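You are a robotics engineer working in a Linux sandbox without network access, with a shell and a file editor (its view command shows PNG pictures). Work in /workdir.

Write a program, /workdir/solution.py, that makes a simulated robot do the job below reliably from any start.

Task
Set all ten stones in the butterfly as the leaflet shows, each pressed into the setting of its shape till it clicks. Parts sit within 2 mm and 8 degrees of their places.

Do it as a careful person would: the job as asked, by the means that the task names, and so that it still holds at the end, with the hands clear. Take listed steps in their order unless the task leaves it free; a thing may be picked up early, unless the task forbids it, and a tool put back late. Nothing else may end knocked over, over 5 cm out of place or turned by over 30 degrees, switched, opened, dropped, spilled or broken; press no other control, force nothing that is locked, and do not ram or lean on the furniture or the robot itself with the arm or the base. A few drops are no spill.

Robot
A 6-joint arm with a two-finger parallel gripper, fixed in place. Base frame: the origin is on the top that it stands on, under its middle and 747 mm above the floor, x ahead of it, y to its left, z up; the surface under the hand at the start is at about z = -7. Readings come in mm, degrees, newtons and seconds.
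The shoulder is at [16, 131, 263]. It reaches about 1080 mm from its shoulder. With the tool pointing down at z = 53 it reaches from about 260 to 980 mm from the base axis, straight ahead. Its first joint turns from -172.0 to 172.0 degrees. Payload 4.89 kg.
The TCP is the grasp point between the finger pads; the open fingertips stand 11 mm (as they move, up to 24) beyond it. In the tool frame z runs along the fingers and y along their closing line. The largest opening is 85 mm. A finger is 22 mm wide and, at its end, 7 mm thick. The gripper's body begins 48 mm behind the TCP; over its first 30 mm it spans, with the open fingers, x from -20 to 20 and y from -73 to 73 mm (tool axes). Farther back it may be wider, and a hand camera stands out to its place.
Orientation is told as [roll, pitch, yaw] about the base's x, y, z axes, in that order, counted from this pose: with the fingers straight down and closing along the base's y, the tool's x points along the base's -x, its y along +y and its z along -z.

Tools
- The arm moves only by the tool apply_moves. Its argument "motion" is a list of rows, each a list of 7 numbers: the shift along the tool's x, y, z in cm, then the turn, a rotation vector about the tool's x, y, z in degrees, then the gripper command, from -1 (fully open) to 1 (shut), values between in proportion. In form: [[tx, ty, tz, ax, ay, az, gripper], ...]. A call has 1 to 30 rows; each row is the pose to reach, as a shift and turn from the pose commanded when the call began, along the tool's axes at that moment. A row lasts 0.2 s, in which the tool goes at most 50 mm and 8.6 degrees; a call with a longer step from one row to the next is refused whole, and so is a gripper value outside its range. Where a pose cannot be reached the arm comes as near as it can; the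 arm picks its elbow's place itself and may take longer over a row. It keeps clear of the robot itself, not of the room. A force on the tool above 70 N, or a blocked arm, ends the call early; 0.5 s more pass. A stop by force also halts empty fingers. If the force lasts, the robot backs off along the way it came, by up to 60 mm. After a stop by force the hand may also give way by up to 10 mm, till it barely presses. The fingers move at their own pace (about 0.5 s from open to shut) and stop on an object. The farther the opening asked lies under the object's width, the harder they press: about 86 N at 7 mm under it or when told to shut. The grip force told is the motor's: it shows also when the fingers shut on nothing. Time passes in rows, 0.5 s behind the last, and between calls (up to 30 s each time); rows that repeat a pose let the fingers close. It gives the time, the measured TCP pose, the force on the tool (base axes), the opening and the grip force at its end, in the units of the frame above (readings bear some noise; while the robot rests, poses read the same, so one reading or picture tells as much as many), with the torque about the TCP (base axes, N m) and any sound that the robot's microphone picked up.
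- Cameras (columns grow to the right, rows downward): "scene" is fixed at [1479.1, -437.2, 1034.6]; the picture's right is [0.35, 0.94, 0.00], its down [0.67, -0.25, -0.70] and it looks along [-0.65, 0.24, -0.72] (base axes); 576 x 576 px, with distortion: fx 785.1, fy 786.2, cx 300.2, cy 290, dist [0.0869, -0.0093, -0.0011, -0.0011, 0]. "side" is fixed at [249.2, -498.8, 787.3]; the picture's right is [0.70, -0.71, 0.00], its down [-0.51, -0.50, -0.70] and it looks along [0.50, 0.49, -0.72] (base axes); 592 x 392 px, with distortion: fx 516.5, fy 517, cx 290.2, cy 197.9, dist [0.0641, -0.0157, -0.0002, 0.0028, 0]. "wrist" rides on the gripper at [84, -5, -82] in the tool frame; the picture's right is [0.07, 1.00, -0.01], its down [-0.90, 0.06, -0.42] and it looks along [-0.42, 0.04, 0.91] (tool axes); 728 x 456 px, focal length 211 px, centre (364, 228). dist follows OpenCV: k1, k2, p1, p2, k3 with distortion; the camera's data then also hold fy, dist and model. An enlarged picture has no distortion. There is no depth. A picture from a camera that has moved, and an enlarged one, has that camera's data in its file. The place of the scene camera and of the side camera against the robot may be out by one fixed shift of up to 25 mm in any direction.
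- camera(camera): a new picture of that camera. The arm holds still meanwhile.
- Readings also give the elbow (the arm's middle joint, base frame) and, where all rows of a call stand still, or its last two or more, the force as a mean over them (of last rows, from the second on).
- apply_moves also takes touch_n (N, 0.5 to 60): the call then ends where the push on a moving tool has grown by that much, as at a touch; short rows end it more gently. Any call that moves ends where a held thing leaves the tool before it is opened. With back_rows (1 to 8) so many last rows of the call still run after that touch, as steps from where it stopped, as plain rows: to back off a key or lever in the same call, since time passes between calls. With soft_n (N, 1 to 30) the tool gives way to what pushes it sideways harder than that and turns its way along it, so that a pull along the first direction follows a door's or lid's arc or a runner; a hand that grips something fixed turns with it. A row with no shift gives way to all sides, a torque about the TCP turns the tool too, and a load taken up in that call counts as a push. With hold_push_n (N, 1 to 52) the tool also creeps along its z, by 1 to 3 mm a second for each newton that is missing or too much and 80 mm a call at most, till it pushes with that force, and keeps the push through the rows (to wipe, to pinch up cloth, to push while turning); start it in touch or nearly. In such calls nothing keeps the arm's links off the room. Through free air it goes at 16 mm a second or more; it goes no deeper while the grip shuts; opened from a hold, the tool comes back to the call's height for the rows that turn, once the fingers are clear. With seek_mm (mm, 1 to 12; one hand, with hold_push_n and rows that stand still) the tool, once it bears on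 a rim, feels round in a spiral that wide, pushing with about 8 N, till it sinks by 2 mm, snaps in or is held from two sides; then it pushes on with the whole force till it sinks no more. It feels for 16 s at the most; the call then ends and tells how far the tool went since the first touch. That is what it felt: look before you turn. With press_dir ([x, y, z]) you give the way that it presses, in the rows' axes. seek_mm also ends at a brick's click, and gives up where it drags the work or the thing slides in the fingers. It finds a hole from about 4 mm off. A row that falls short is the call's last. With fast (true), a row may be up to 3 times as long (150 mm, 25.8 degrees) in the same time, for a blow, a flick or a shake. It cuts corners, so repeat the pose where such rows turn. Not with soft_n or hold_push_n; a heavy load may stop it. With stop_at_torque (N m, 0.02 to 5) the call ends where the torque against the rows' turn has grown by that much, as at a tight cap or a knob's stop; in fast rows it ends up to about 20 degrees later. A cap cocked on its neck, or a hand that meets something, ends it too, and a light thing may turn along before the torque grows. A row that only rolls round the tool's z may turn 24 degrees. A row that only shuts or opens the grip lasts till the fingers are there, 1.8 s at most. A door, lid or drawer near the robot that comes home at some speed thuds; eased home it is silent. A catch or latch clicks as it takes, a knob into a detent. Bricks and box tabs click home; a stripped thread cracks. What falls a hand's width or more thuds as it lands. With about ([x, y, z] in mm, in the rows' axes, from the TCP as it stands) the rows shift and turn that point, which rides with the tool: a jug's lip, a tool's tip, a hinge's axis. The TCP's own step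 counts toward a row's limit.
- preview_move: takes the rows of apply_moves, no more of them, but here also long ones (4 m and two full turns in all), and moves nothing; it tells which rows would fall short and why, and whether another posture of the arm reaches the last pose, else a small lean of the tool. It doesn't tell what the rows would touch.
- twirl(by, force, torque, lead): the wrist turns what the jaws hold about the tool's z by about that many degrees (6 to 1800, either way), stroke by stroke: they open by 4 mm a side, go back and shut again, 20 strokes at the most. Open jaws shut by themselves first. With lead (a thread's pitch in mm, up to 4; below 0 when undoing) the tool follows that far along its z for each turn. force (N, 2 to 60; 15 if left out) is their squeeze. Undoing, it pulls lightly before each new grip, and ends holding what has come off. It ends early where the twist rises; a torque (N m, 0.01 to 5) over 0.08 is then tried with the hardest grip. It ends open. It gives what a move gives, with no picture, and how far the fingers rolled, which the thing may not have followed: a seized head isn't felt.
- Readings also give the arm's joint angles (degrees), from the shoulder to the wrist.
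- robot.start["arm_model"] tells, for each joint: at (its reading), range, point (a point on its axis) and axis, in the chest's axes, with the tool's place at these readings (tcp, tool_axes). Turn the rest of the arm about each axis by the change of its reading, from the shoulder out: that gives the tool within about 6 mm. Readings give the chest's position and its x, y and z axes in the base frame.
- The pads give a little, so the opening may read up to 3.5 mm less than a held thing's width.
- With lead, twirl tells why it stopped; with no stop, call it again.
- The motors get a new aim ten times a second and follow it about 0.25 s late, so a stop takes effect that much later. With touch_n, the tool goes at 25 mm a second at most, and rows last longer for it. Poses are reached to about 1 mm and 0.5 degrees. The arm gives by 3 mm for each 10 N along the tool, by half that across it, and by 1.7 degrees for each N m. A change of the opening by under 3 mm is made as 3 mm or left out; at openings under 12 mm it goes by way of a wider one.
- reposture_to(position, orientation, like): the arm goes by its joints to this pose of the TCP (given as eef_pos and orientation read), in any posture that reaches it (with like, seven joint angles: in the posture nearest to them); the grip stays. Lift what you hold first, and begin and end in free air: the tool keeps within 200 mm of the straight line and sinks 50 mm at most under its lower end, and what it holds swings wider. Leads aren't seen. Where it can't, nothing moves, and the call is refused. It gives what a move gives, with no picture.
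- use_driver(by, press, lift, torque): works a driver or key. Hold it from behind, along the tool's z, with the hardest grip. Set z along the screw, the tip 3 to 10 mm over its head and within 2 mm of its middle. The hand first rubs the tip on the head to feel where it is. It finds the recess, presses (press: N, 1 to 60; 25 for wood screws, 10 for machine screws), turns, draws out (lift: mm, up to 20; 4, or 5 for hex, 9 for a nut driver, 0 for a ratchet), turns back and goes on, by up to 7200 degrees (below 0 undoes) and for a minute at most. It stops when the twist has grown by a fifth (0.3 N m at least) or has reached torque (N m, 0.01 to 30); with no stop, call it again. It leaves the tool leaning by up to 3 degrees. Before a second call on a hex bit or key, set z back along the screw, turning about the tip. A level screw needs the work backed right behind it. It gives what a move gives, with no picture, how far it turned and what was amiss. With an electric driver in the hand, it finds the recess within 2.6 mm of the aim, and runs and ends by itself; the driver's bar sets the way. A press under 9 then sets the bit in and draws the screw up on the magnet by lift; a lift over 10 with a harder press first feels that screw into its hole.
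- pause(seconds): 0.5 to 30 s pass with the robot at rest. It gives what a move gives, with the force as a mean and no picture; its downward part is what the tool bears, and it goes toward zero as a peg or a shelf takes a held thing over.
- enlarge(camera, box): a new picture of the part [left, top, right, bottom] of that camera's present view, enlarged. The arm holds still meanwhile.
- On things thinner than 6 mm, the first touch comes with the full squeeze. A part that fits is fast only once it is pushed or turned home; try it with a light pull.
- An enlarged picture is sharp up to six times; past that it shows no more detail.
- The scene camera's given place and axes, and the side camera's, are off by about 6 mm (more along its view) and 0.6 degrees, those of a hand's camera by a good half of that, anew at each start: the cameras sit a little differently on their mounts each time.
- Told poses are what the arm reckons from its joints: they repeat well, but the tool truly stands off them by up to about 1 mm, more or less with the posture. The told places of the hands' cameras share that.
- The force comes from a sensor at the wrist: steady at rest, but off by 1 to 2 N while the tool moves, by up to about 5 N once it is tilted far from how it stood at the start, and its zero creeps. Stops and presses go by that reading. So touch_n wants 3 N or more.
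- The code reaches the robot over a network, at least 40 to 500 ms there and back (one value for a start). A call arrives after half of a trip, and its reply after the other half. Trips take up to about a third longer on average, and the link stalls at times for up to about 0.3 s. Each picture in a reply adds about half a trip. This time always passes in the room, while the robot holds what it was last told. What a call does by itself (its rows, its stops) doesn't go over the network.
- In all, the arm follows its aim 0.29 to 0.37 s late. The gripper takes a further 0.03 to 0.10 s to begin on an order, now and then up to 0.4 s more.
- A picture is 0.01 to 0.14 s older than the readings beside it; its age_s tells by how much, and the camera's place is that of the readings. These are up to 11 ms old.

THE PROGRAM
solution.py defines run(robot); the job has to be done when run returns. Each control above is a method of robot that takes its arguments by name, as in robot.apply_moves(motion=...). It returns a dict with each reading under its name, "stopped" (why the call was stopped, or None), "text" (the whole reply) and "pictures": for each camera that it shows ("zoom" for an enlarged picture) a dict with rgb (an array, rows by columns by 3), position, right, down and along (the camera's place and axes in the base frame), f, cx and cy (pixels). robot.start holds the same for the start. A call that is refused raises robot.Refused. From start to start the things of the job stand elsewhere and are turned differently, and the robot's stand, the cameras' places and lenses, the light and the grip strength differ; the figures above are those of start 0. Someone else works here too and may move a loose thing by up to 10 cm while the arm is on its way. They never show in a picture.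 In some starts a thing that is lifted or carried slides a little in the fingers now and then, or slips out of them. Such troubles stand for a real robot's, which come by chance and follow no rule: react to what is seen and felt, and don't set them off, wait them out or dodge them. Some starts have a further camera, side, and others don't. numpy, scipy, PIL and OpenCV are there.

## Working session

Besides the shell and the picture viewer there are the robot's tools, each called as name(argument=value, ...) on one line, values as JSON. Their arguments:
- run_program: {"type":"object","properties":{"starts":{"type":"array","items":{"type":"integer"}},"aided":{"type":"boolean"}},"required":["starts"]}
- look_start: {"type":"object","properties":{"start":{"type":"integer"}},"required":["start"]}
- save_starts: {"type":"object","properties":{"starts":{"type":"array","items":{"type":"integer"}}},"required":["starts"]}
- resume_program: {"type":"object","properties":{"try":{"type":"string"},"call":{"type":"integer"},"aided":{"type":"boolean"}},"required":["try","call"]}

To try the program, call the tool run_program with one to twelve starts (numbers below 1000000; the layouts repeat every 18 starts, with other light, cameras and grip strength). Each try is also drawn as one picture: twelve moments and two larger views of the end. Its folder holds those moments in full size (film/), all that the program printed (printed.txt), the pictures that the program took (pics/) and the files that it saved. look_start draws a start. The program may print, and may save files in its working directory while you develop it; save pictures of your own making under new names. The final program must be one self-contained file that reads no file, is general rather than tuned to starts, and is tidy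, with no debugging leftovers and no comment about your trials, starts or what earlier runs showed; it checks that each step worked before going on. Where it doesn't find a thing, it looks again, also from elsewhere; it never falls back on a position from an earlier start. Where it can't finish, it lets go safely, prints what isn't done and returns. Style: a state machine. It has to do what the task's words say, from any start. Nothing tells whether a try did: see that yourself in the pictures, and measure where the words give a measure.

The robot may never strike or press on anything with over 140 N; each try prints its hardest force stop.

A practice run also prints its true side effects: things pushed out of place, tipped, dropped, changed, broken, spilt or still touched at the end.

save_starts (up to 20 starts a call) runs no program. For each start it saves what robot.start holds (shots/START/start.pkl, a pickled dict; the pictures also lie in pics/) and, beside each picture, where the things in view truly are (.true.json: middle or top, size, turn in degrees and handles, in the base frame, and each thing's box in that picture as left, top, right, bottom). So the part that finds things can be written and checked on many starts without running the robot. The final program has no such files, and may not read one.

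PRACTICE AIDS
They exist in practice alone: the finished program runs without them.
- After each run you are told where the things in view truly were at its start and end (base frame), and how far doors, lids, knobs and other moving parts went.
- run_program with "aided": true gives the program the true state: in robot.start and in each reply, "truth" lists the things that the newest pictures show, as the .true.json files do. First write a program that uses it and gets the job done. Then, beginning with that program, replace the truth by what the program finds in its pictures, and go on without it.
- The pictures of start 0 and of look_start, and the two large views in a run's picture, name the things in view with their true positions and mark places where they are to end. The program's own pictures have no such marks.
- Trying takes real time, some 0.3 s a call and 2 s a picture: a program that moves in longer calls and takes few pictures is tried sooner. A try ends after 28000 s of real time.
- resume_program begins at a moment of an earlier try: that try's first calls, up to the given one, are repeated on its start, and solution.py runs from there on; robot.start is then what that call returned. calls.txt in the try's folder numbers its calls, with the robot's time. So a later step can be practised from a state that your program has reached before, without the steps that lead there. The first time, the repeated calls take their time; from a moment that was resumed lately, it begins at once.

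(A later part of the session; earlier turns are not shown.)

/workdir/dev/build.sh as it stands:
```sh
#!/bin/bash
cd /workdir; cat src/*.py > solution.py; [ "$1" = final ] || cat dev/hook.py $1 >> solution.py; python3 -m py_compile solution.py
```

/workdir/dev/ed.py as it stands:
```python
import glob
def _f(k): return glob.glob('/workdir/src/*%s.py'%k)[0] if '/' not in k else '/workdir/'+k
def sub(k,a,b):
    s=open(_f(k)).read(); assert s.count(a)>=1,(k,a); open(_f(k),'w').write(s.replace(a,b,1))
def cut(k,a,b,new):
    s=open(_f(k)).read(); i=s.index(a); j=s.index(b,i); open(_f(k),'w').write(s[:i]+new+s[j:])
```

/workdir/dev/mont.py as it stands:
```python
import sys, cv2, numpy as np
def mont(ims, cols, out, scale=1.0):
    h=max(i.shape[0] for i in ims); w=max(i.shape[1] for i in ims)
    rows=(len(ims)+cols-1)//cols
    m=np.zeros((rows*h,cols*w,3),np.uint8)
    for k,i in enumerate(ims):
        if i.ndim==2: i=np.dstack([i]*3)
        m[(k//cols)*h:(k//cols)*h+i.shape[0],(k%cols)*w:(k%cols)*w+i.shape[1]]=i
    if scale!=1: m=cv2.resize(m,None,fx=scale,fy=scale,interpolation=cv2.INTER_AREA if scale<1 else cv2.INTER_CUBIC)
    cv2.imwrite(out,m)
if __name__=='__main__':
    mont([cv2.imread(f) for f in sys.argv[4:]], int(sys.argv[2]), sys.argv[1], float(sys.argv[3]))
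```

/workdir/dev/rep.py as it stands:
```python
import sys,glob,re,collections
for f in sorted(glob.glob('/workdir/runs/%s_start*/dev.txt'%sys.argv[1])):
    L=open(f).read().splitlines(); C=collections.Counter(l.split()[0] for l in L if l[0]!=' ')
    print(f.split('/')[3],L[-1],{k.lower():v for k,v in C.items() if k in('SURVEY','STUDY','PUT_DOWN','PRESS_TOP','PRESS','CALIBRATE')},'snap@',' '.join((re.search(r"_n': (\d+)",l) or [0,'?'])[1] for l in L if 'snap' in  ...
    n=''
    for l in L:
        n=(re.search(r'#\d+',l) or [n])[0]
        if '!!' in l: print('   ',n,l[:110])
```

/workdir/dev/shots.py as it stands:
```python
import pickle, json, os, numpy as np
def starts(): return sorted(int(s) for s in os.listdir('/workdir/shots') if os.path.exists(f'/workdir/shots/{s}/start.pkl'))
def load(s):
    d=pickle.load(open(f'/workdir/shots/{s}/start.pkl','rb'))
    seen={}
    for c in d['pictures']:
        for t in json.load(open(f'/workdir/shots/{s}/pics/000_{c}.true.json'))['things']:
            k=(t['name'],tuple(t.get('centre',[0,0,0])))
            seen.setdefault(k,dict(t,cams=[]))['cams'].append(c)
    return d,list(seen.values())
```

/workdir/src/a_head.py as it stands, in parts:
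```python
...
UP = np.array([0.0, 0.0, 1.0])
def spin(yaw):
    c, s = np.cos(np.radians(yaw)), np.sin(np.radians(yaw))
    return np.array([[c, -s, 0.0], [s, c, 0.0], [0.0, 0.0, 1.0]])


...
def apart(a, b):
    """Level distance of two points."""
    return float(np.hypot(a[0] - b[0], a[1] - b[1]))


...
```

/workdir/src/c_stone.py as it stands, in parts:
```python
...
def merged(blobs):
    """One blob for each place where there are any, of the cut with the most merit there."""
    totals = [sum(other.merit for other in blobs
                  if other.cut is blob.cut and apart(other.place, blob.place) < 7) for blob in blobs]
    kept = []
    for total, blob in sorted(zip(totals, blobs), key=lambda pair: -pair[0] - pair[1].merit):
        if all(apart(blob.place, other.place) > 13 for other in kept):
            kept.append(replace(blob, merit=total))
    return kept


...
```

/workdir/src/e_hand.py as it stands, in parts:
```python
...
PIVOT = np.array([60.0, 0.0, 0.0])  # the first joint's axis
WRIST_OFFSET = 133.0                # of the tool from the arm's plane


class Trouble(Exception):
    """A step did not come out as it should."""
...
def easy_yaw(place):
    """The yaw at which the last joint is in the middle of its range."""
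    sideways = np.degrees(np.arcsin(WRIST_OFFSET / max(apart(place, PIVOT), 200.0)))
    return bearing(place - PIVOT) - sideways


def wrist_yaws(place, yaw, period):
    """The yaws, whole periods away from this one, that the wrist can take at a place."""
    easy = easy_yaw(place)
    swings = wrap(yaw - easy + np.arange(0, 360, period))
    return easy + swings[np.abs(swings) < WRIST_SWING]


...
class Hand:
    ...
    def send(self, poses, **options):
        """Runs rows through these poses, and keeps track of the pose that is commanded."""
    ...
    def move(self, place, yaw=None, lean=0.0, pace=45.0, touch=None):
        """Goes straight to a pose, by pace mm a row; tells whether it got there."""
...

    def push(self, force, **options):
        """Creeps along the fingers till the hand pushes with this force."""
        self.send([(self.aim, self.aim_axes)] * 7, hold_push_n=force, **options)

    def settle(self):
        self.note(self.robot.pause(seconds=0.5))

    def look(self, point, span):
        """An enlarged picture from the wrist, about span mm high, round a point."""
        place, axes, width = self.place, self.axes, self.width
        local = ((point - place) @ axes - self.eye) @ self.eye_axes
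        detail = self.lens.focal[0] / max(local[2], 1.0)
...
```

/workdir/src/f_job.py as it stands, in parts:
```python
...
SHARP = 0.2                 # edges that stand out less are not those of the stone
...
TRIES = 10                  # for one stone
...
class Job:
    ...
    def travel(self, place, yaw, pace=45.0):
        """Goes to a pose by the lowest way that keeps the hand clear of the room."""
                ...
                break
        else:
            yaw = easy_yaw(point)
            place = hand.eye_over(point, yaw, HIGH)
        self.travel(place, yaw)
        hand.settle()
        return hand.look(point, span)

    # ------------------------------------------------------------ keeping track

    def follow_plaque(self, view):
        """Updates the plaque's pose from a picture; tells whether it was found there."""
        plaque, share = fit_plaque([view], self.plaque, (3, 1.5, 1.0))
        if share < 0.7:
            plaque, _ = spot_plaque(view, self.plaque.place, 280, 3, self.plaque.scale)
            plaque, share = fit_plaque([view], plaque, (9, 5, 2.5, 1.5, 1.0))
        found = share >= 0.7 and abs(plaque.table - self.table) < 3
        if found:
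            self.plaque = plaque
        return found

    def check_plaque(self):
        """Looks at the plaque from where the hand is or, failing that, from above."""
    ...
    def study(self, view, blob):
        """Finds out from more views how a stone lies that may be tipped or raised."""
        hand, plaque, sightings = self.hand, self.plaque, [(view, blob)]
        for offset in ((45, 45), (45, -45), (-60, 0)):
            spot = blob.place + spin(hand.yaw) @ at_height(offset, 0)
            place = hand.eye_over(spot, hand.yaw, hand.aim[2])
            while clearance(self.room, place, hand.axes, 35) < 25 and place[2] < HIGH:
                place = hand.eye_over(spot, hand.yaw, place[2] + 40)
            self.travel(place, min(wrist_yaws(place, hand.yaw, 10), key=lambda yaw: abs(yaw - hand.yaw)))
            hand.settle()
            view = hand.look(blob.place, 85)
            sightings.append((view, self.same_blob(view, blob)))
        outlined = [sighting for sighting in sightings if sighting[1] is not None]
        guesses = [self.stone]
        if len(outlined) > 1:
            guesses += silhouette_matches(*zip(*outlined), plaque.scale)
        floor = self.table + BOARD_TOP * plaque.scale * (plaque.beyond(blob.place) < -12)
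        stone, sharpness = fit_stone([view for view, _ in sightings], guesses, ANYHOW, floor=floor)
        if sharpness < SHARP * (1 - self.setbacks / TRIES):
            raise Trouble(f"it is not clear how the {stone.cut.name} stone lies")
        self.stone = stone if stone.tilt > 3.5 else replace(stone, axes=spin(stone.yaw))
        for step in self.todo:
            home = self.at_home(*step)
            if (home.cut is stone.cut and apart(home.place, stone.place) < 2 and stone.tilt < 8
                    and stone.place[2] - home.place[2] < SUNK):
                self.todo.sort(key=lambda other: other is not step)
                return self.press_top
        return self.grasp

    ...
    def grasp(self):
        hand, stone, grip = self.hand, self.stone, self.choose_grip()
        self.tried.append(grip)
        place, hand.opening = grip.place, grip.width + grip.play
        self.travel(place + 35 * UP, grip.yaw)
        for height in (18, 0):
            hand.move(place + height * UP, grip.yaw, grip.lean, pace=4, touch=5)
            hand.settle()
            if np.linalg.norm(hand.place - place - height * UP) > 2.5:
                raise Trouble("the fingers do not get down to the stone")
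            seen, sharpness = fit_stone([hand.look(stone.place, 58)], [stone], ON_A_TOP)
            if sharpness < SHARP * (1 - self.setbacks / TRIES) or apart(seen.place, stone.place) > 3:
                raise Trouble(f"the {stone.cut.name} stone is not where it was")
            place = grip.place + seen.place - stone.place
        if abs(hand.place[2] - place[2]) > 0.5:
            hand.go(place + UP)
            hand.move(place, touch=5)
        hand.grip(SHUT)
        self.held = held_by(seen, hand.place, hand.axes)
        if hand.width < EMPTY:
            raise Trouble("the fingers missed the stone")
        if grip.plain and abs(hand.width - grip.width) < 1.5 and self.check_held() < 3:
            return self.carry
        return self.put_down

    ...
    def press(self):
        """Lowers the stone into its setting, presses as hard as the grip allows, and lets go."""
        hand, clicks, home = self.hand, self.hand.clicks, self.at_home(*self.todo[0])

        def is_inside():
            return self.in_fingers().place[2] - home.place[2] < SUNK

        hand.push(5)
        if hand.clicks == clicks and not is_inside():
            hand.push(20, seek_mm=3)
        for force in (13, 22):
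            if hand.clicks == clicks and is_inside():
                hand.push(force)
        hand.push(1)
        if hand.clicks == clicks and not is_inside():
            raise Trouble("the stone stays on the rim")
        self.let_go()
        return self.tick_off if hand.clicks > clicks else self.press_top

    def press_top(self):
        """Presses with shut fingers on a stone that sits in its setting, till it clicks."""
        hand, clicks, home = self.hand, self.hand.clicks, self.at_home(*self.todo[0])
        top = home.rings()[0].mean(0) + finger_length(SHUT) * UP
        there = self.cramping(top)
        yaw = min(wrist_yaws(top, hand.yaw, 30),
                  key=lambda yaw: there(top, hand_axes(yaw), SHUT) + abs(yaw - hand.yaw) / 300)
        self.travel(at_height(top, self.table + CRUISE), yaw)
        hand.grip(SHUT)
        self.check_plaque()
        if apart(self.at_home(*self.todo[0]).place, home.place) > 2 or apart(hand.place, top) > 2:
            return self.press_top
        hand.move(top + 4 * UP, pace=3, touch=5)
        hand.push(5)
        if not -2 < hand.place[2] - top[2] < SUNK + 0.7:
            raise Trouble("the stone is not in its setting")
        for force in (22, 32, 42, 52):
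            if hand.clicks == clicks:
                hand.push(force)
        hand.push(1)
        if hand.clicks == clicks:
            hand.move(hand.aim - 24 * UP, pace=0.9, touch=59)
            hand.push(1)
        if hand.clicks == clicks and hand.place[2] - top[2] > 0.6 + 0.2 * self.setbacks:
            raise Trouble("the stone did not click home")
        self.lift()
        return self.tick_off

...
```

```bash
cd /workdir && python3 - <<'E'
exec(open('dev/ed.py').read())
sub('hand','''WRIST_OFFSET = 133.0                # of the tool from the arm's plane
''','''WRIST_OFFSET = 133.0                # of the tool from the arm's plane
BOW, GIVE = 0.12, 0.3               # mm by which the tool yields, outward and up, to a newton
LIGHT, FIRM = 5.0, 52.0             # N: a touch, and the most that the hand can hold a push at
''')
cut('hand','    def push(','    def settle(','''    def push(self, force, **options):
        """Pushes down with this force, drawing the hand in by as much as the arm bows out."""
        more = max(force, LIGHT) - max(self.reading["wrist_force"][2], LIGHT)
        inward = -BOW * more * spin(easy_yaw(self.aim))[:, 0]
        if force > FIRM:
            self.move(self.aim + 1.2 * (inward - GIVE * more * UP), pace=0.9, touch=more)
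        else:
            self.send([(self.aim + inward * min(row / 2, 1), self.aim_axes) for row in range(1, 8)],
                      hold_push_n=force, **options)

''')
sub('job','''        for force in (22, 32, 42, 52):
            if hand.clicks == clicks:
                hand.push(force)
        hand.push(1)
        if hand.clicks == clicks:
            hand.move(hand.aim - 24 * UP, pace=0.9, touch=59)
            hand.push(1)
''','''        for force in (22, 32, 42, FIRM, FIRM + 10):
            if hand.clicks == clicks:
                hand.push(force)
        hand.push(1)
''')
s=open('src/f_job.py').read().replace('hand.push(5)','hand.push(LIGHT)'); open('src/f_job.py','w').write(s)
sub('job','''            self.travel(place, min(wrist_yaws(place, hand.yaw, 10), key=lambda yaw: abs(yaw - hand.yaw)))
''','''            yaws = wrist_yaws(place, hand.yaw, 10)
            self.travel(place, yaws[np.abs(yaws - hand.yaw).argmin()])
''')
sub('job','''            if sharpness < SHARP * (1 - self.setbacks / TRIES) or apart(seen.place, stone.place) > 3:
''','''            if sharpness < self.least_sharpness or apart(seen.place, stone.place) > 3:
''')
sub('job','''        if sharpness < SHARP * (1 - self.setbacks / TRIES):
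''','''        if sharpness < self.least_sharpness:
''')
sub('job','''    # ------------------------------------------------------------ keeping track
''','''    # ------------------------------------------------------------ keeping track

    @property
    def least_sharpness(self):
        """A stone that has shown poorly in several looks is taken as it shows."""
        return SHARP * (1 - self.setbacks / TRIES)
''')
E
awk 'length>100{print FILENAME": "FNR}' src/*.py; grep -n "hold_push" runs/022_start11/dev.txt | sed -n 1,22p | cut -c1-170; dev/build.sh
```

```text
src/c_stone.py: 107
33:    #131 {'hold_push_n': 5} [713.2, -14.0, 42.7] [-1.8, 0.2, 4.5] 14.4 
34:    #132 {'hold_push_n': 13} [713.7, -14.1, 42.6] [-2.1, -0.3, 12.7] 14.4 
35:    #133 {'hold_push_n': 22} [714.2, -14.8, 42.7] [-4.2, 0.2, 21.5] 14.4 
36:    #134 {'hold_push_n': 1} [713.1, -14.2, 42.6] [0.2, -0.1, -0.1] 14.4 
41:    #141 {'hold_push_n': 5} [713.1, -14.2, 49.8] [0.0, -0.4, 5.9] 0.0 
42:    #142 {'hold_push_n': 22} [713.7, -14.4, 49.5] [-4.4, 0.1, 21.8] 0.0 
43:    #143 {'hold_push_n': 32} [715.1, -14.5, 49.1] [-3.6, -0.4, 30.0] 0.0 
44:    #144 {'hold_push_n': 42} [716.0, -15.0, 49.1] [-3.7, 1.4, 40.6] 0.0 
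45:    #145 {'hold_push_n': 52} [717.2, -15.0, 48.0] [-5.0, 0.9, 51.4] 0.0 heard: snap
46:    #146 {'hold_push_n': 1} [712.3, -13.9, 48.8] [-0.3, -0.2, -0.6] 0.0 
62:    #169 {'hold_push_n': 5} [717.7, 24.0, 41.7] [-1.2, 0.5, 4.2] 14.7 
63:    #170 {'hold_push_n': 13} [718.4, 24.1, 41.8] [-3.1, 0.5, 13.1] 14.7 
64:    #171 {'hold_push_n': 22} [719.8, 23.4, 42.0] [-1.7, 1.7, 20.5] 14.7 
65:    #172 {'hold_push_n': 1} [717.8, 23.7, 41.8] [0.8, 0.0, 1.9] 14.7 
70:    #179 {'hold_push_n': 5} [717.6, 23.8, 49.8] [0.8, -0.4, 3.9] 0.0 
71:    #180 {'hold_push_n': 22} [718.8, 23.5, 49.4] [-3.2, -0.5, 21.5] 0.0 
72:    #181 {'hold_push_n': 32} [719.2, 23.6, 49.3] [-4.7, -0.4, 32.5] 0.0 
73:    #182 {'hold_push_n': 42} [720.3, 23.2, 48.1] [-6.4, 1.3, 43.4] 0.0 heard: snap
74:    #183 {'hold_push_n': 1} [717.6, 23.7, 48.4] [1.4, -0.8, 1.7] 0.0 
92:    #210 {'hold_push_n': 5} [679.8, 12.9, 41.4] [0.3, -0.7, 4.0] 20.7 
93:    #211 {'hold_push_n': 13} [680.2, 13.0, 41.2] [-1.7, -0.4, 12.8] 20.7 
94:    #212 {'hold_push_n': 22} [681.0, 13.0, 41.3] [-3.9, 0.0, 22.4] 20.7 
```

```bash
cd /workdir && python3 - <<'E'
exec(open('dev/ed.py').read())
sub('stone','''    totals = [sum(other.merit for other in blobs
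                  if other.cut is blob.cut and apart(other.place, blob.place) < 7) for blob in blobs]
''','''    totals = [sum(other.merit for other in blobs
                  if other.cut is blob.cut and apart(other.place, blob.place) < 7)
              for blob in blobs]
''')
E
dev/build.sh
```

```text
(no output)
```

run_program(starts=[108,115,121,122,123,124,125], aided=true)

```text
start 108: the program ran to its end; ended at 1207 s after 836 calls; force stops 0; side effects: none; picture: runs/024_start108/film.png
truly, at the start (base frame, mm): butterfly plaque middle [727.0, -19.0, 3.0], turned -177.0 degrees; long stone middle [801.0, 130.0, 0.0], turned -180.0 degrees; hexagon stone middle [515.0, -77.0, 0.0], turned 95.0 degrees; oval stone middle [944.0, -178.0, 0.0], turned -170.0 degrees; oval stone middle [564.0, -4.0, 0.0], turned -10.0 degrees; drop stone middle [811.0, -174.0, 0.0], turned 134.0 degrees; drop stone middle [500.0, 110.0, 0.0], turned 4.0 degrees; round stone middle [441.0, -11.0, 0.0], turned -83.0 degrees; round stone middle [706.0, -203.0, 0.0], turned 107.0 degrees; square stone middle [896.0, -18.0, 0.0], turned 149.0 degrees; square stone middle [903.0, -158.0, 0.0], turned -48.0 degrees; leaflet middle [615.0, 265.0, 119.0], turned 2.0 degrees; toadstool figure middle [359.0, 76.0, 29.0], turned 2.0 degrees; fish figure middle [356.0, 146.0, 26.0], turned 2.0 degrees; candle middle [325.0, 211.0, 42.0], turned 2.0 degrees
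truly, at the end (base frame, mm): butterfly plaque middle [727.0, -19.0, 3.0], turned -177.0 degrees; long stone middle [726.0, -11.0, 16.0], turned -177.0 degrees; hexagon stone middle [728.0, -52.0, 16.0], turned 63.0 degrees; oval stone middle [686.0, -41.0, 16.0], turned -177.0 degrees; oval stone middle [769.0, -36.0, 16.0], turned 3.0 degrees; drop stone middle [760.0, 11.0, 16.0], turned -178.0 degrees; drop stone middle [691.0, 7.0, 16.0], turned -178.0 degrees; round stone middle [655.0, -70.0, 16.0], turned -38.0 degrees; round stone middle [803.0, -63.0, 16.0], turned 117.0 degrees; square stone middle [658.0, 30.0, 16.0], turned -177.0 degrees; square stone middle [790.0, 36.0, 16.0], turned 3.0 degrees; leaflet middle [615.0, 265.0, 119.0], turned 2.0 degrees; toadstool figure middle [359.0, 76.0, 29.0], turned 2.0 degrees; fish figure middle [356.0, 146.0, 26.0], turned 2.0 degrees; lab beaker middle [333.0, -116.0, 41.0], turned 89.0 degrees; clover figure middle [294.0, 74.0, 30.0], turned 2.0 degrees
Setback: no round stone is to be seen
Setback: no round stone is to be seen

start 115: the program ran to its end; ended at 777 s after 591 calls; force stops 0; side effects: none; picture: runs/024_start115/film.png
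truly, at the start (base frame, mm): butterfly plaque middle [649.0, 143.0, 3.0], turned 175.0 degrees; long stone middle [543.0, -3.0, 0.0], turned 123.0 degrees; hexagon stone middle [687.0, 0.0, 0.0], turned 120.0 degrees; oval stone middle [470.0, 55.0, 0.0], turned -98.0 degrees; oval stone middle [809.0, 89.0, 0.0], turned 82.0 degrees; drop stone middle [358.0, 22.0, 0.0], turned 17.0 degrees; drop stone middle [581.0, -75.0, 0.0], turned -10.0 degrees; round stone middle [873.0, 77.0, 0.0], turned 61.0 degrees; round stone middle [343.0, 173.0, 0.0], turned -173.0 degrees; square stone middle [798.0, -60.0, 0.0], turned 37.0 degrees; square stone middle [448.0, -21.0, 0.0], turned 21.0 degrees; resin bottle middle [308.0, -109.0, 43.0], turned 96.0 degrees; toadstool figure middle [272.0, 146.0, 26.0], turned -4.0 degrees; fish figure middle [276.0, 209.0, 23.0], turned -4.0 degrees; leaflet middle [557.0, 387.0, 117.0], turned -5.0 degrees; candle cup middle [208.0, 86.0, 14.0], turned -4.0 degrees
truly, at the end (base frame, mm): butterfly plaque middle [649.0, 144.0, 3.0], turned 174.0 degrees; long stone middle [650.0, 152.0, 17.0], turned 174.0 degrees; hexagon stone middle [646.0, 109.0, 17.0], turned 115.0 degrees; oval stone middle [604.0, 128.0, 17.0], turned 174.0 degrees; oval stone middle [691.0, 119.0, 17.0], turned 174.0 degrees; drop stone middle [616.0, 177.0, 17.0], turned 174.0 degrees; drop stone middle [688.0, 170.0, 17.0], turned 174.0 degrees; round stone middle [722.0, 86.0, 17.0], turned 57.0 degrees; round stone middle [567.0, 101.0, 17.0], turned 174.0 degrees; square stone middle [585.0, 206.0, 17.0], turned 84.0 degrees; square stone middle [724.0, 192.0, 17.0], turned 85.0 degrees; leaflet middle [557.0, 387.0, 117.0], turned -5.0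 degrees; fish figure middle [276.0, 209.0, 23.0], turned -4.0 degrees; toadstool figure middle [272.0, 146.0, 26.0], turned -4.0 degrees; candle middle [254.0, 271.0, 37.0], turned -4.0 degrees; star figure middle [216.0, 213.0, 28.0], turned -4.0 degrees
Setback: the long stone is not where it was
Setback: stopped in row 5: the held thing left the tool; the commanded pose is now the measured one

start 121: the program ran to its end; ended at 996 s after 548 calls; force stops 0; side effects: none; picture: runs/024_start121/film.png
truly, at the start (base frame, mm): butterfly plaque middle [698.0, -17.0, 3.0], turned 61.0 degrees; long stone middle [645.0, 144.0, 0.0], turned -135.0 degrees; hexagon stone middle [521.0, -129.0, 0.0], turned 81.0 degrees; oval stone middle [855.0, -58.0, 0.0], turned -82.0 degrees; oval stone middle [549.0, -27.0, 0.0], turned -97.0 degrees; drop stone middle [498.0, 84.0, 0.0], turned 74.0 degrees; drop stone middle [905.0, 169.0, 0.0], turned 169.0 degrees; round stone middle [478.0, -106.0, 0.0], turned -144.0 degrees; round stone middle [896.0, -97.0, 0.0], turned -3.0 degrees; square stone middle [868.0, 24.0, 0.0], turned -144.0 degrees; square stone middle [410.0, 132.0, 0.0], turned -7.0 degrees; lab beaker middle [310.0, -63.0, 40.0], turned 116.0 degrees; candle cup middle [281.0, 45.0, 16.0], turned 2.0 degrees; toadstool figure middle [344.0, 115.0, 28.0], turned 2.0 degrees; clover figure middle [279.0, 113.0, 29.0], turned 2.0 degrees; candle cup middle [217.0, 43.0, 16.0], turned 2.0 degrees
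truly, at the end (base frame, mm): butterfly plaque middle [698.0, -16.0, 3.0], turned 61.0 degrees; long stone middle [705.0, -20.0, 15.0], turned -119.0 degrees; hexagon stone middle [671.0, -1.0, 15.0], turned -58.0 degrees; oval stone middle [663.0, -43.0, 15.0], turned -119.0 degrees; oval stone middle [701.0, 28.0, 15.0], turned -119.0 degrees; drop stone middle [706.0, -59.0, 15.0], turned 61.0 degrees; drop stone middle [738.0, 0.0, 15.0], turned 61.0 degrees; round stone middle [692.0, 68.0, 15.0], turned -139.0 degrees; round stone middle [624.0, -57.0, 15.0], turned -2.0 degrees; square stone middle [712.0, -97.0, 15.0], turned 152.0 degrees; square stone middle [774.0, 15.0, 15.0], turned -29.0 degrees; leaflet middle [671.0, 363.0, 125.0], turned -1.0 degrees; toadstool figure middle [344.0, 115.0, 28.0], turned 2.0 degrees
Setback: stopped in row 7: the held thing left the tool; the commanded pose is now the measured one

start 122: the program ran to its end; ended at 1340 s after 1050 calls; force stops 1, the hardest at 70 N; side effects: none; picture: runs/024_start122/film.png
truly, at the start (base frame, mm): butterfly plaque middle [630.0, 127.0, 6.0], turned 11.0 degrees; long stone middle [641.0, -64.0, 2.0], turned 136.0 degrees; hexagon stone middle [700.0, -59.0, 2.0], turned -12.0 degrees; oval stone middle [871.0, 131.0, 2.0], turned -151.0 degrees; oval stone middle [434.0, -82.0, 2.0], turned -50.0 degrees; drop stone middle [470.0, 183.0, 2.0], turned -23.0 degrees; drop stone middle [780.0, 46.0, 2.0], turned 154.0 degrees; round stone middle [371.0, 158.0, 2.0], turned -84.0 degrees; round stone middle [478.0, -86.0, 2.0], turned 87.0 degrees; square stone middle [528.0, -50.0, 2.0], turned 146.0 degrees; square stone middle [415.0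, 212.0, 2.0], turned 18.0 degrees; resin bottle middle [285.0, -48.0, 45.0], turned -8.0 degrees; toadstool figure middle [294.0, 160.0, 29.0], turned -2.0 degrees; candle cup middle [230.0, 97.0, 17.0], turned -2.0 degrees; clover figure middle [232.0, 162.0, 30.0], turned -2.0 degrees; fish figure middle [296.0, 225.0, 26.0], turned -2.0 degrees
truly, at the end (base frame, mm): butterfly plaque middle [640.0, 139.0, 6.0], turned 8.0 degrees; long stone middle [642.0, 130.0, 20.0], turned -171.0 degrees; hexagon stone middle [635.0, 172.0, 19.0], turned 8.0 degrees; oval stone middle [680.0, 165.0, 19.0], turned -172.0 degrees; oval stone middle [594.0, 152.0, 19.0], turned 8.0 degrees; drop stone middle [412.0, 143.0, 2.0], turned -25.0 degrees; drop stone middle [609.0, 104.0, 19.0], turned 8.0 degrees; round stone middle [371.0, 158.0, 2.0], turned -84.0 degrees; round stone middle [478.0, -86.0, 2.0], turned 87.0 degrees; square stone middle [528.0, -50.0, 2.0], turned 146.0 degrees; square stone middle [415.0, 212.0, 2.0], turned 18.0 degrees; leaflet middle [677.0, 376.0, 121.0], turned 6.0 degrees; toadstool figure middle [294.0, 160.0, 29.0], turned -2.0 degrees; fish figure middle [296.0, 225.0, 26.0], turned -2.0 degrees; resin bottle middle [285.0, -48.0, 45.0], turned -8.0 degrees
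Setback: the drop stone is not where it was
Setback: it is not clear how the drop stone lies
Setback: it is not clear how the drop stone lies
Setback: it is not clear how the drop stone lies
Setback: the drop stone is not where it was
Setback: the fingers do not get down to the stone
Setback: the fingers do not get down to the stone
Setback: stopped in row 4: the force on the tool passed its limit at 70 N (the readings are from after the stop); the commanded pose is now the measured one
Setback: the drop stone is not where it was
Setback: the drop stone is not where it was
Not done: the drop stone at (34, -28) on the plaque.
Not done: the round stone at (-73, 47) on the plaque.
Not done: the round stone at (73, 47) on the plaque.
Not done: the square stone at (-65, -52) on the plaque.
Not done: the square stone at (65, -52) on the plaque.

start 123: the program ran to its end; ended at 1803 s after 1321 calls; force stops 2, the hardest at 154 N; side effects: none; picture: runs/024_start123/film.png
truly, at the start (base frame, mm): butterfly plaque middle [584.0, 105.0, 2.0], turned -7.0 degrees; long stone middle [830.0, 118.0, -1.0], turned 143.0 degrees; hexagon stone middle [801.0, -19.0, -1.0], turned 178.0 degrees; oval stone middle [395.0, 170.0, -1.0], turned -4.0 degrees; oval stone middle [342.0, -63.0, -1.0], turned -80.0 degrees; drop stone middle [426.0, 106.0, -1.0], turned 180.0 degrees; drop stone middle [664.0, -100.0, -1.0], turned -26.0 degrees; round stone middle [905.0, 222.0, -1.0], turned 88.0 degrees; round stone middle [675.0, -27.0, -1.0], turned -164.0 degrees; square stone middle [551.0, -16.0, -1.0], turned 69.0 degrees; square stone middle [507.0, -104.0, -1.0], turned -74.0 degrees; resin bottle middle [304.0, -176.0, 42.0], turned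 109.0 degrees; toadstool figure middle [310.0, 161.0, 25.0], turned 8.0 degrees; candle cup middle [261.0, 92.0, 14.0], turned 8.0 degrees; clover figure middle [252.0, 153.0, 25.0], turned 8.0 degrees; candle cup middle [203.0, 83.0, 14.0], turned 8.0 degrees
truly, at the end (base frame, mm): butterfly plaque middle [584.0, 105.0, 2.0], turned -7.0 degrees; long stone middle [583.0, 97.0, 15.0], turned 173.0 degrees; hexagon stone middle [588.0, 136.0, 15.0], turned 173.0 degrees; oval stone middle [546.0, 128.0, 15.0], turned -7.0 degrees; oval stone middle [626.0, 119.0, 15.0], turned -7.0 degrees; drop stone middle [614.0, 74.0, 15.0], turned -7.0 degrees; drop stone middle [548.0, 82.0, 15.0], turned -7.0 degrees; round stone middle [661.0, 143.0, 15.0], turned 83.0 degrees; round stone middle [518.0, 160.0, 15.0], turned -164.0 degrees; square stone middle [515.0, 62.0, 15.0], turned -6.0 degrees; square stone middle [642.0, 47.0, 15.0], turned -7.0 degrees; leaflet middle [589.0, 394.0, 134.0], turned 5.0 degrees; toadstool figure middle [310.0, 161.0, 25.0], turned 8.0 degrees
Setback: stopped in row 10: the held thing left the tool; the commanded pose is now the measured one
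Setback: it is not clear how the long stone lies
Setback: it is not clear how the long stone lies
Setback: it is not clear how the long stone lies
Setback: it is not clear how the long stone lies
Setback: the long stone is not where it was
Setback: the fingers missed the stone
Setback: the stone has left the fingers
Setback: stopped in row 11: the held thing left the tool; the commanded pose is now the measured one

start 124: the program ran to its end; ended at 1330 s after 815 calls; force stops 0; side effects: none; picture: runs/024_start124/film.png
truly, at the start (base frame, mm): butterfly plaque middle [531.0, -88.0, 8.0], turned -106.0 degrees; long stone middle [837.0, 33.0, 5.0], turned 69.0 degrees; hexagon stone middle [898.0, -51.0, 5.0], turned 52.0 degrees; oval stone middle [474.0, 86.0, 5.0], turned 162.0 degrees; oval stone middle [399.0, 49.0, 5.0], turned -86.0 degrees; drop stone middle [940.0, 35.0, 5.0], turned -105.0 degrees; drop stone middle [391.0, -206.0, 5.0], turned 34.0 degrees; round stone middle [431.0, 65.0, 5.0], turned -28.0 degrees; round stone middle [796.0, -67.0, 5.0], turned -66.0 degrees; square stone middle [746.0, -45.0, 5.0], turned -106.0 degrees; square stone middle [645.0, 77.0, 5.0], turned -34.0 degrees; toadstool figure middle [329.0, 56.0, 35.0], turned -6.0 degrees; resin bottle middle [293.0, -99.0, 48.0], turned -153.0 degrees; fish figure middle [337.0, 126.0, 31.0], turned -6.0 degrees; clover figure middle [263.0, 63.0, 35.0], turned -6.0 degrees; candle cup middle [255.0, -7.0, 22.0], turned -6.0 degrees
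truly, at the end (base frame, mm): butterfly plaque middle [532.0, -88.0, 8.0], turned -105.0 degrees; long stone middle [524.0, -86.0, 21.0], turned 75.0 degrees; hexagon stone middle [563.0, -97.0, 21.0], turned 74.0 degrees; oval stone middle [540.0, -133.0, 21.0], turned 75.0 degrees; oval stone middle [562.0, -53.0, 21.0], turned -105.0 degrees; drop stone middle [496.0, -114.0, 21.0], turned -105.0 degrees; drop stone middle [514.0, -48.0, 21.0], turned -105.0 degrees; round stone middle [597.0, -30.0, 21.0], turned 7.0 degrees; round stone middle [559.0, -172.0, 21.0], turned 28.0 degrees; square stone middle [499.0, -11.0, 21.0], turned -105.0 degrees; square stone middle [464.0, -138.0, 21.0], turned 74.0 degrees; resin bottle middle [293.0, -99.0, 48.0], turned -153.0 degrees; toadstool figure middle [329.0, 56.0, 35.0], turned -6.0 degrees; candle cup middle [255.0, -7.0, 22.0], turned -6.0 degrees; fish figure middle [337.0, 126.0, 31.0], turned -6.0 degrees; clover figure middle [263.0, 63.0, 35.0], turned -6.0 degrees
Setback: stopped in row 7: the held thing left the tool; the commanded pose is now the measured one
Setback: the round stone is not where it was

start 125: the program ran to its end; ended at 1377 s after 1001 calls; force stops 0; side effects: none; picture: runs/024_start125/film.png
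truly, at the start (base frame, mm): butterfly plaque middle [660.0, 35.0, 5.0], turned 6.0 degrees; long stone middle [909.0, 100.0, 1.0], turned -20.0 degrees; hexagon stone middle [811.0, 63.0, 1.0], turned -2.0 degrees; oval stone middle [437.0, -103.0, 1.0], turned -143.0 degrees; oval stone middle [632.0, -146.0, 1.0], turned -4.0 degrees; drop stone middle [862.0, 57.0, 1.0], turned 110.0 degrees; drop stone middle [889.0, -21.0, 1.0], turned 52.0 degrees; round stone middle [524.0, -151.0, 1.0], turned 59.0 degrees; round stone middle [431.0, 17.0, 1.0], turned 171.0 degrees; square stone middle [954.0, -88.0, 1.0], turned -94.0 degrees; square stone middle [707.0, -79.0, 1.0], turned -42.0 degrees; leaflet middle [613.0, 307.0, 125.0], turned 10.0 degrees; candle middle [338.0, 195.0, 43.0], turned -10.0 degrees; fish figure middle [355.0, 125.0, 27.0], turned -10.0 degrees; candle middle [265.0, 208.0, 43.0], turned -10.0 degrees; star figure middle [290.0, 136.0, 33.0], turned -10.0 degrees
truly, at the end (base frame, mm): butterfly plaque middle [660.0, 35.0, 5.0], turned 6.0 degrees; long stone middle [661.0, 27.0, 18.0], turned 6.0 degrees; hexagon stone middle [657.0, 69.0, 18.0], turned 66.0 degrees; oval stone middle [701.0, 59.0, 18.0], turned -174.0 degrees; oval stone middle [615.0, 51.0, 18.0], turned 6.0 degrees; drop stone middle [628.0, 2.0, 18.0], turned 6.0 degrees; drop stone middle [699.0, 9.0, 18.0], turned 6.0 degrees; round stone middle [732.0, 92.0, 18.0], turned 48.0 degrees; round stone middle [579.0, 77.0, 18.0], turned -177.0 degrees; square stone middle [734.0, -12.0, 18.0], turned 6.0 degrees; square stone middle [598.0, -26.0, 18.0], turned -84.0 degrees; leaflet middle [613.0, 307.0, 125.0], turned 10.0 degrees; toadstool figure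 middle [344.0, 55.0, 30.0], turned -10.0 degrees; fish figure middle [355.0, 125.0, 27.0], turned -10.0 degrees; candle middle [338.0, 195.0, 43.0], turned -10.0 degrees; clover figure middle [278.0, 67.0, 31.0], turned -10.0 degrees
Setback: stopped in row 7: the held thing left the tool; the commanded pose is now the measured one
Setback: it is not clear how the drop stone lies
Setback: it is not clear how the drop stone lies
Setback: it is not clear how the drop stone lies
Setback: it is not clear how the drop stone lies
Setback: stopped in row 10: the held thing left the tool; the commanded pose is now the measured one
```

```bash
cd /workdir; python3 dev/rep.py 024; cat dev/see.py
```

```text
024_start108 END real=1026 {'calibrate': 1, 'survey': 3, 'press': 10, 'press_top': 10} snap@ 42 32 32 32 42 32 32 22 32 32 seeks 0 minclear 5
    #447   !! locate Trouble('no round stone is to be seen')
    #585   !! locate Trouble('no round stone is to be seen')
024_start115 END real=660 {'calibrate': 1, 'survey': 3, 'press': 10, 'put_down': 2, 'study': 2} snap@ 13 5 13 13 22 13 13 5 5 13 seeks 0 minclear 6
    #105   !! grasp Trouble('the long stone is not where it was')
    #445   !! carry Trouble('stopped in row 5: the held thing left the tool; the commanded pose is now the measured one
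024_start121 END real=832 {'calibrate': 1, 'survey': 2, 'press': 10, 'study': 5, 'put_down': 1, 'press_top': 2} snap@ 13 13 13 22 22 32 22 22 32 22 seeks 0 minclear 2
    #140   !! carry Trouble('stopped in row 7: the held thing left the tool; the commanded pose is now the measured one
024_start122 END real=1154 {'calibrate': 1, 'survey': 10, 'put_down': 3, 'study': 10, 'press': 5, 'press_top': 4} snap@ 32 13 42 42 32 seeks 0 minclear 5
    #363   !! grasp Trouble('the drop stone is not where it was')
    #438   !! study Trouble('it is not clear how the drop stone lies')
    #513   !! study Trouble('it is not clear how the drop stone lies')
    #588   !! study Trouble('it is not clear how the drop stone lies')
    #667   !! grasp Trouble('the drop stone is not where it was')
    #748   !! grasp Trouble('the fingers do not get down to the stone')
    #830   !! grasp Trouble('the fingers do not get down to the stone')
    #916   !! put_down Trouble('stopped in row 4: the force on the tool passed its limit at 70 N (the readings are from
    #981   !! locate Trouble('the drop stone is not where it was')
    #1047   !! locate Trouble('the drop stone is not where it was')
024_start123 END real=1550 {'calibrate': 1, 'survey': 10, 'study': 12, 'put_down': 4, 'press': 10, 'press_top': 9} snap@ 32 42 42 52 42 52 42 42 22 32 seeks 0 minclear 8
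    #113   !! carry Trouble('stopped in row 10: the held thing left the tool; the commanded pose is now the measured on
    #188   !! study Trouble('it is not clear how the long stone lies')
    #263   !! study Trouble('it is not clear how the long stone lies')
    #338   !! study Trouble('it is not clear how the long stone lies')
    #413   !! study Trouble('it is not clear how the long stone lies')
    #494   !! grasp Trouble('the long stone is not where it was')
    #581   !! grasp Trouble('the fingers missed the stone')
    #673   !! put_down Trouble('the stone has left the fingers')
    #1172   !! carry Trouble('stopped in row 11: the held thing left the tool; the commanded pose is now the measured on
024_start124 END real=1110 {'calibrate': 1, 'survey': 3, 'press': 10, 'press_top': 9, 'put_down': 7, 'study': 7} snap@ 42 32 52 42 42 42 42 52 42 13 seeks 0 minclear 6
    #190   !! put_down Trouble('stopped in row 7: the held thing left the tool; the commanded pose is now the measured 
    #639   !! grasp Trouble('the round stone is not where it was')
024_start125 END real=1263 {'calibrate': 1, 'survey': 7, 'press': 10, 'press_top': 10, 'put_down': 1, 'study': 7} snap@ 52 42 52 52 32 52 32 32 52 42 seeks 0 minclear 5
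    #298   !! carry Trouble('stopped in row 7: the held thing left the tool; the commanded pose is now the measured one
    #373   !! study Trouble('it is not clear how the drop stone lies')
    #448   !! study Trouble('it is not clear how the drop stone lies')
    #523   !! study Trouble('it is not clear how the drop stone lies')
    #598   !! study Trouble('it is not clear how the drop stone lies')
    #716   !! carry Trouble('stopped in row 10: the held thing left the tool; the commanded pose is now the measured on
# usage: see.py cols scale run:n[,n..] ...
exec(open('/workdir/dev/lib.py').read())
ims=[]
for a in sys.argv[3:]:
    name,ns=a.split(':'); R=Run(name)
    for n in map(int,ns.split(',')):
        n=min(R.looks,key=lambda k:abs(k-n)); v=R.view(n); im=u8(v.rgb)
        if n in R.fits:
            f=R.fits[n]; st=Stone([c for c in CUTS if c.name==f[3]][0],f[4],f[5],f[6])
            for ring in v.project(st.rings()): cv2.polylines(im,[np.round(ring*16).astype(np.int32)],True,(0,255,255),1,cv2.LINE_AA,4)
        cv2.putText(im,'%s #%d %s'%(name,n,R.state(n)),(5,22),0,.7,(255,255,255),2); ims.append(im)
mont(ims,int(sys.argv[1]),'/tmp/m.png',float(sys.argv[2]))
```

```bash
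cd /workdir && grep -v "^  plaque\|^  blobs\|^SURVEY\|^RECOVER" runs/024_start123/dev.txt | awk '/#105/{p=1} /#80[0-9] /{exit} p' | cut -c1-210 | head -90; cat dev/lib.py
```

```text
import sys, glob, pickle, time, os
sys.path.insert(0,'/workdir/dev')
for _f in sorted(glob.glob('/workdir/src/*.py')): exec(compile(open(_f).read(),_f,'exec'))
from mont import mont
import shots
def scanlog(s):
    f=sorted(glob.glob(f'/workdir/runs/01[4-7]_start{s}/log.pkl'))[-1]
    L=pickle.load(open(f,'rb')); T={}
    for t,k,r in L:
        for x in r.get('truth') or []: T[(x['name'],tuple(np.round(np.array(x['centre'])/5)))]=x
    V={}
    for t,k,r in L[1:]: V.setdefault(t,[]).append(View(list(r['pictures'].values())[0]))
    T=list(T.values()); p=[t for t in T if 'plaque' in t['name']][0]; S=p['size'][0]/220
    return V,T,Plaque(np.r_[p['centre'][:2],p['foot_top_z'][0]+16*S],p['yaw'],S)
def u8(im): return np.nan_to_num(im).clip(0,255).astype(np.uint8)[...,::-1].copy()
import json
class Run:
    def __init__(s, name):
        s.dir=sorted(glob.glob(f'/workdir/runs/{name}*'))[-1] if not os.path.isdir(f'/workdir/runs/{name}') else f'/workdir/runs/{name}'
        s.d=pickle.load(open(s.dir+'/dev.pkl','rb'))
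        files=sorted(glob.glob(s.dir+'/pics/*_zoom.png'), key=lambda f:int(os.path.basename(f).split('_')[0]))
        s.looks={r[1]:(r,f) for r,f in zip([r for r in s.d['pics'] if r[0]=='look'],files)}
        s.fits={r[1]:r for r in s.d['pics'] if r[0]=='fit'}
        s.light=s.d['light']; s.table=s.d['table']; s.plaque=s.d['plaque'] and Plaque(*s.d['plaque'])
    def view(s,n):
        r,f=s.looks[n]; p=json.load(open(f[:-4]+'.json')); p['rgb']=cv2.imread(f)[...,::-1]
        return View(p,r[6])
    def truth(s,n): return s.looks[n][0][7]
    def state(s,n): return s.looks[n][0][2]
def staged():
    for name in sorted(os.path.basename(d) for d in glob.glob('/workdir/runs/021_start*')):
        R=Run(name); G={}
        for n in R.looks:
            if R.state(n).startswith('study'): G.setdefault(R.state(n),[]).append(n)
        for k,ns in G.items():
            w=k.split(); c=np.array(eval(k[k.index('['):k.index(']')+1]))
            if c[2]>-50: yield R,[x for x in CUTS if x.name==w[1]][0],c,float(w[-1]),ns
```

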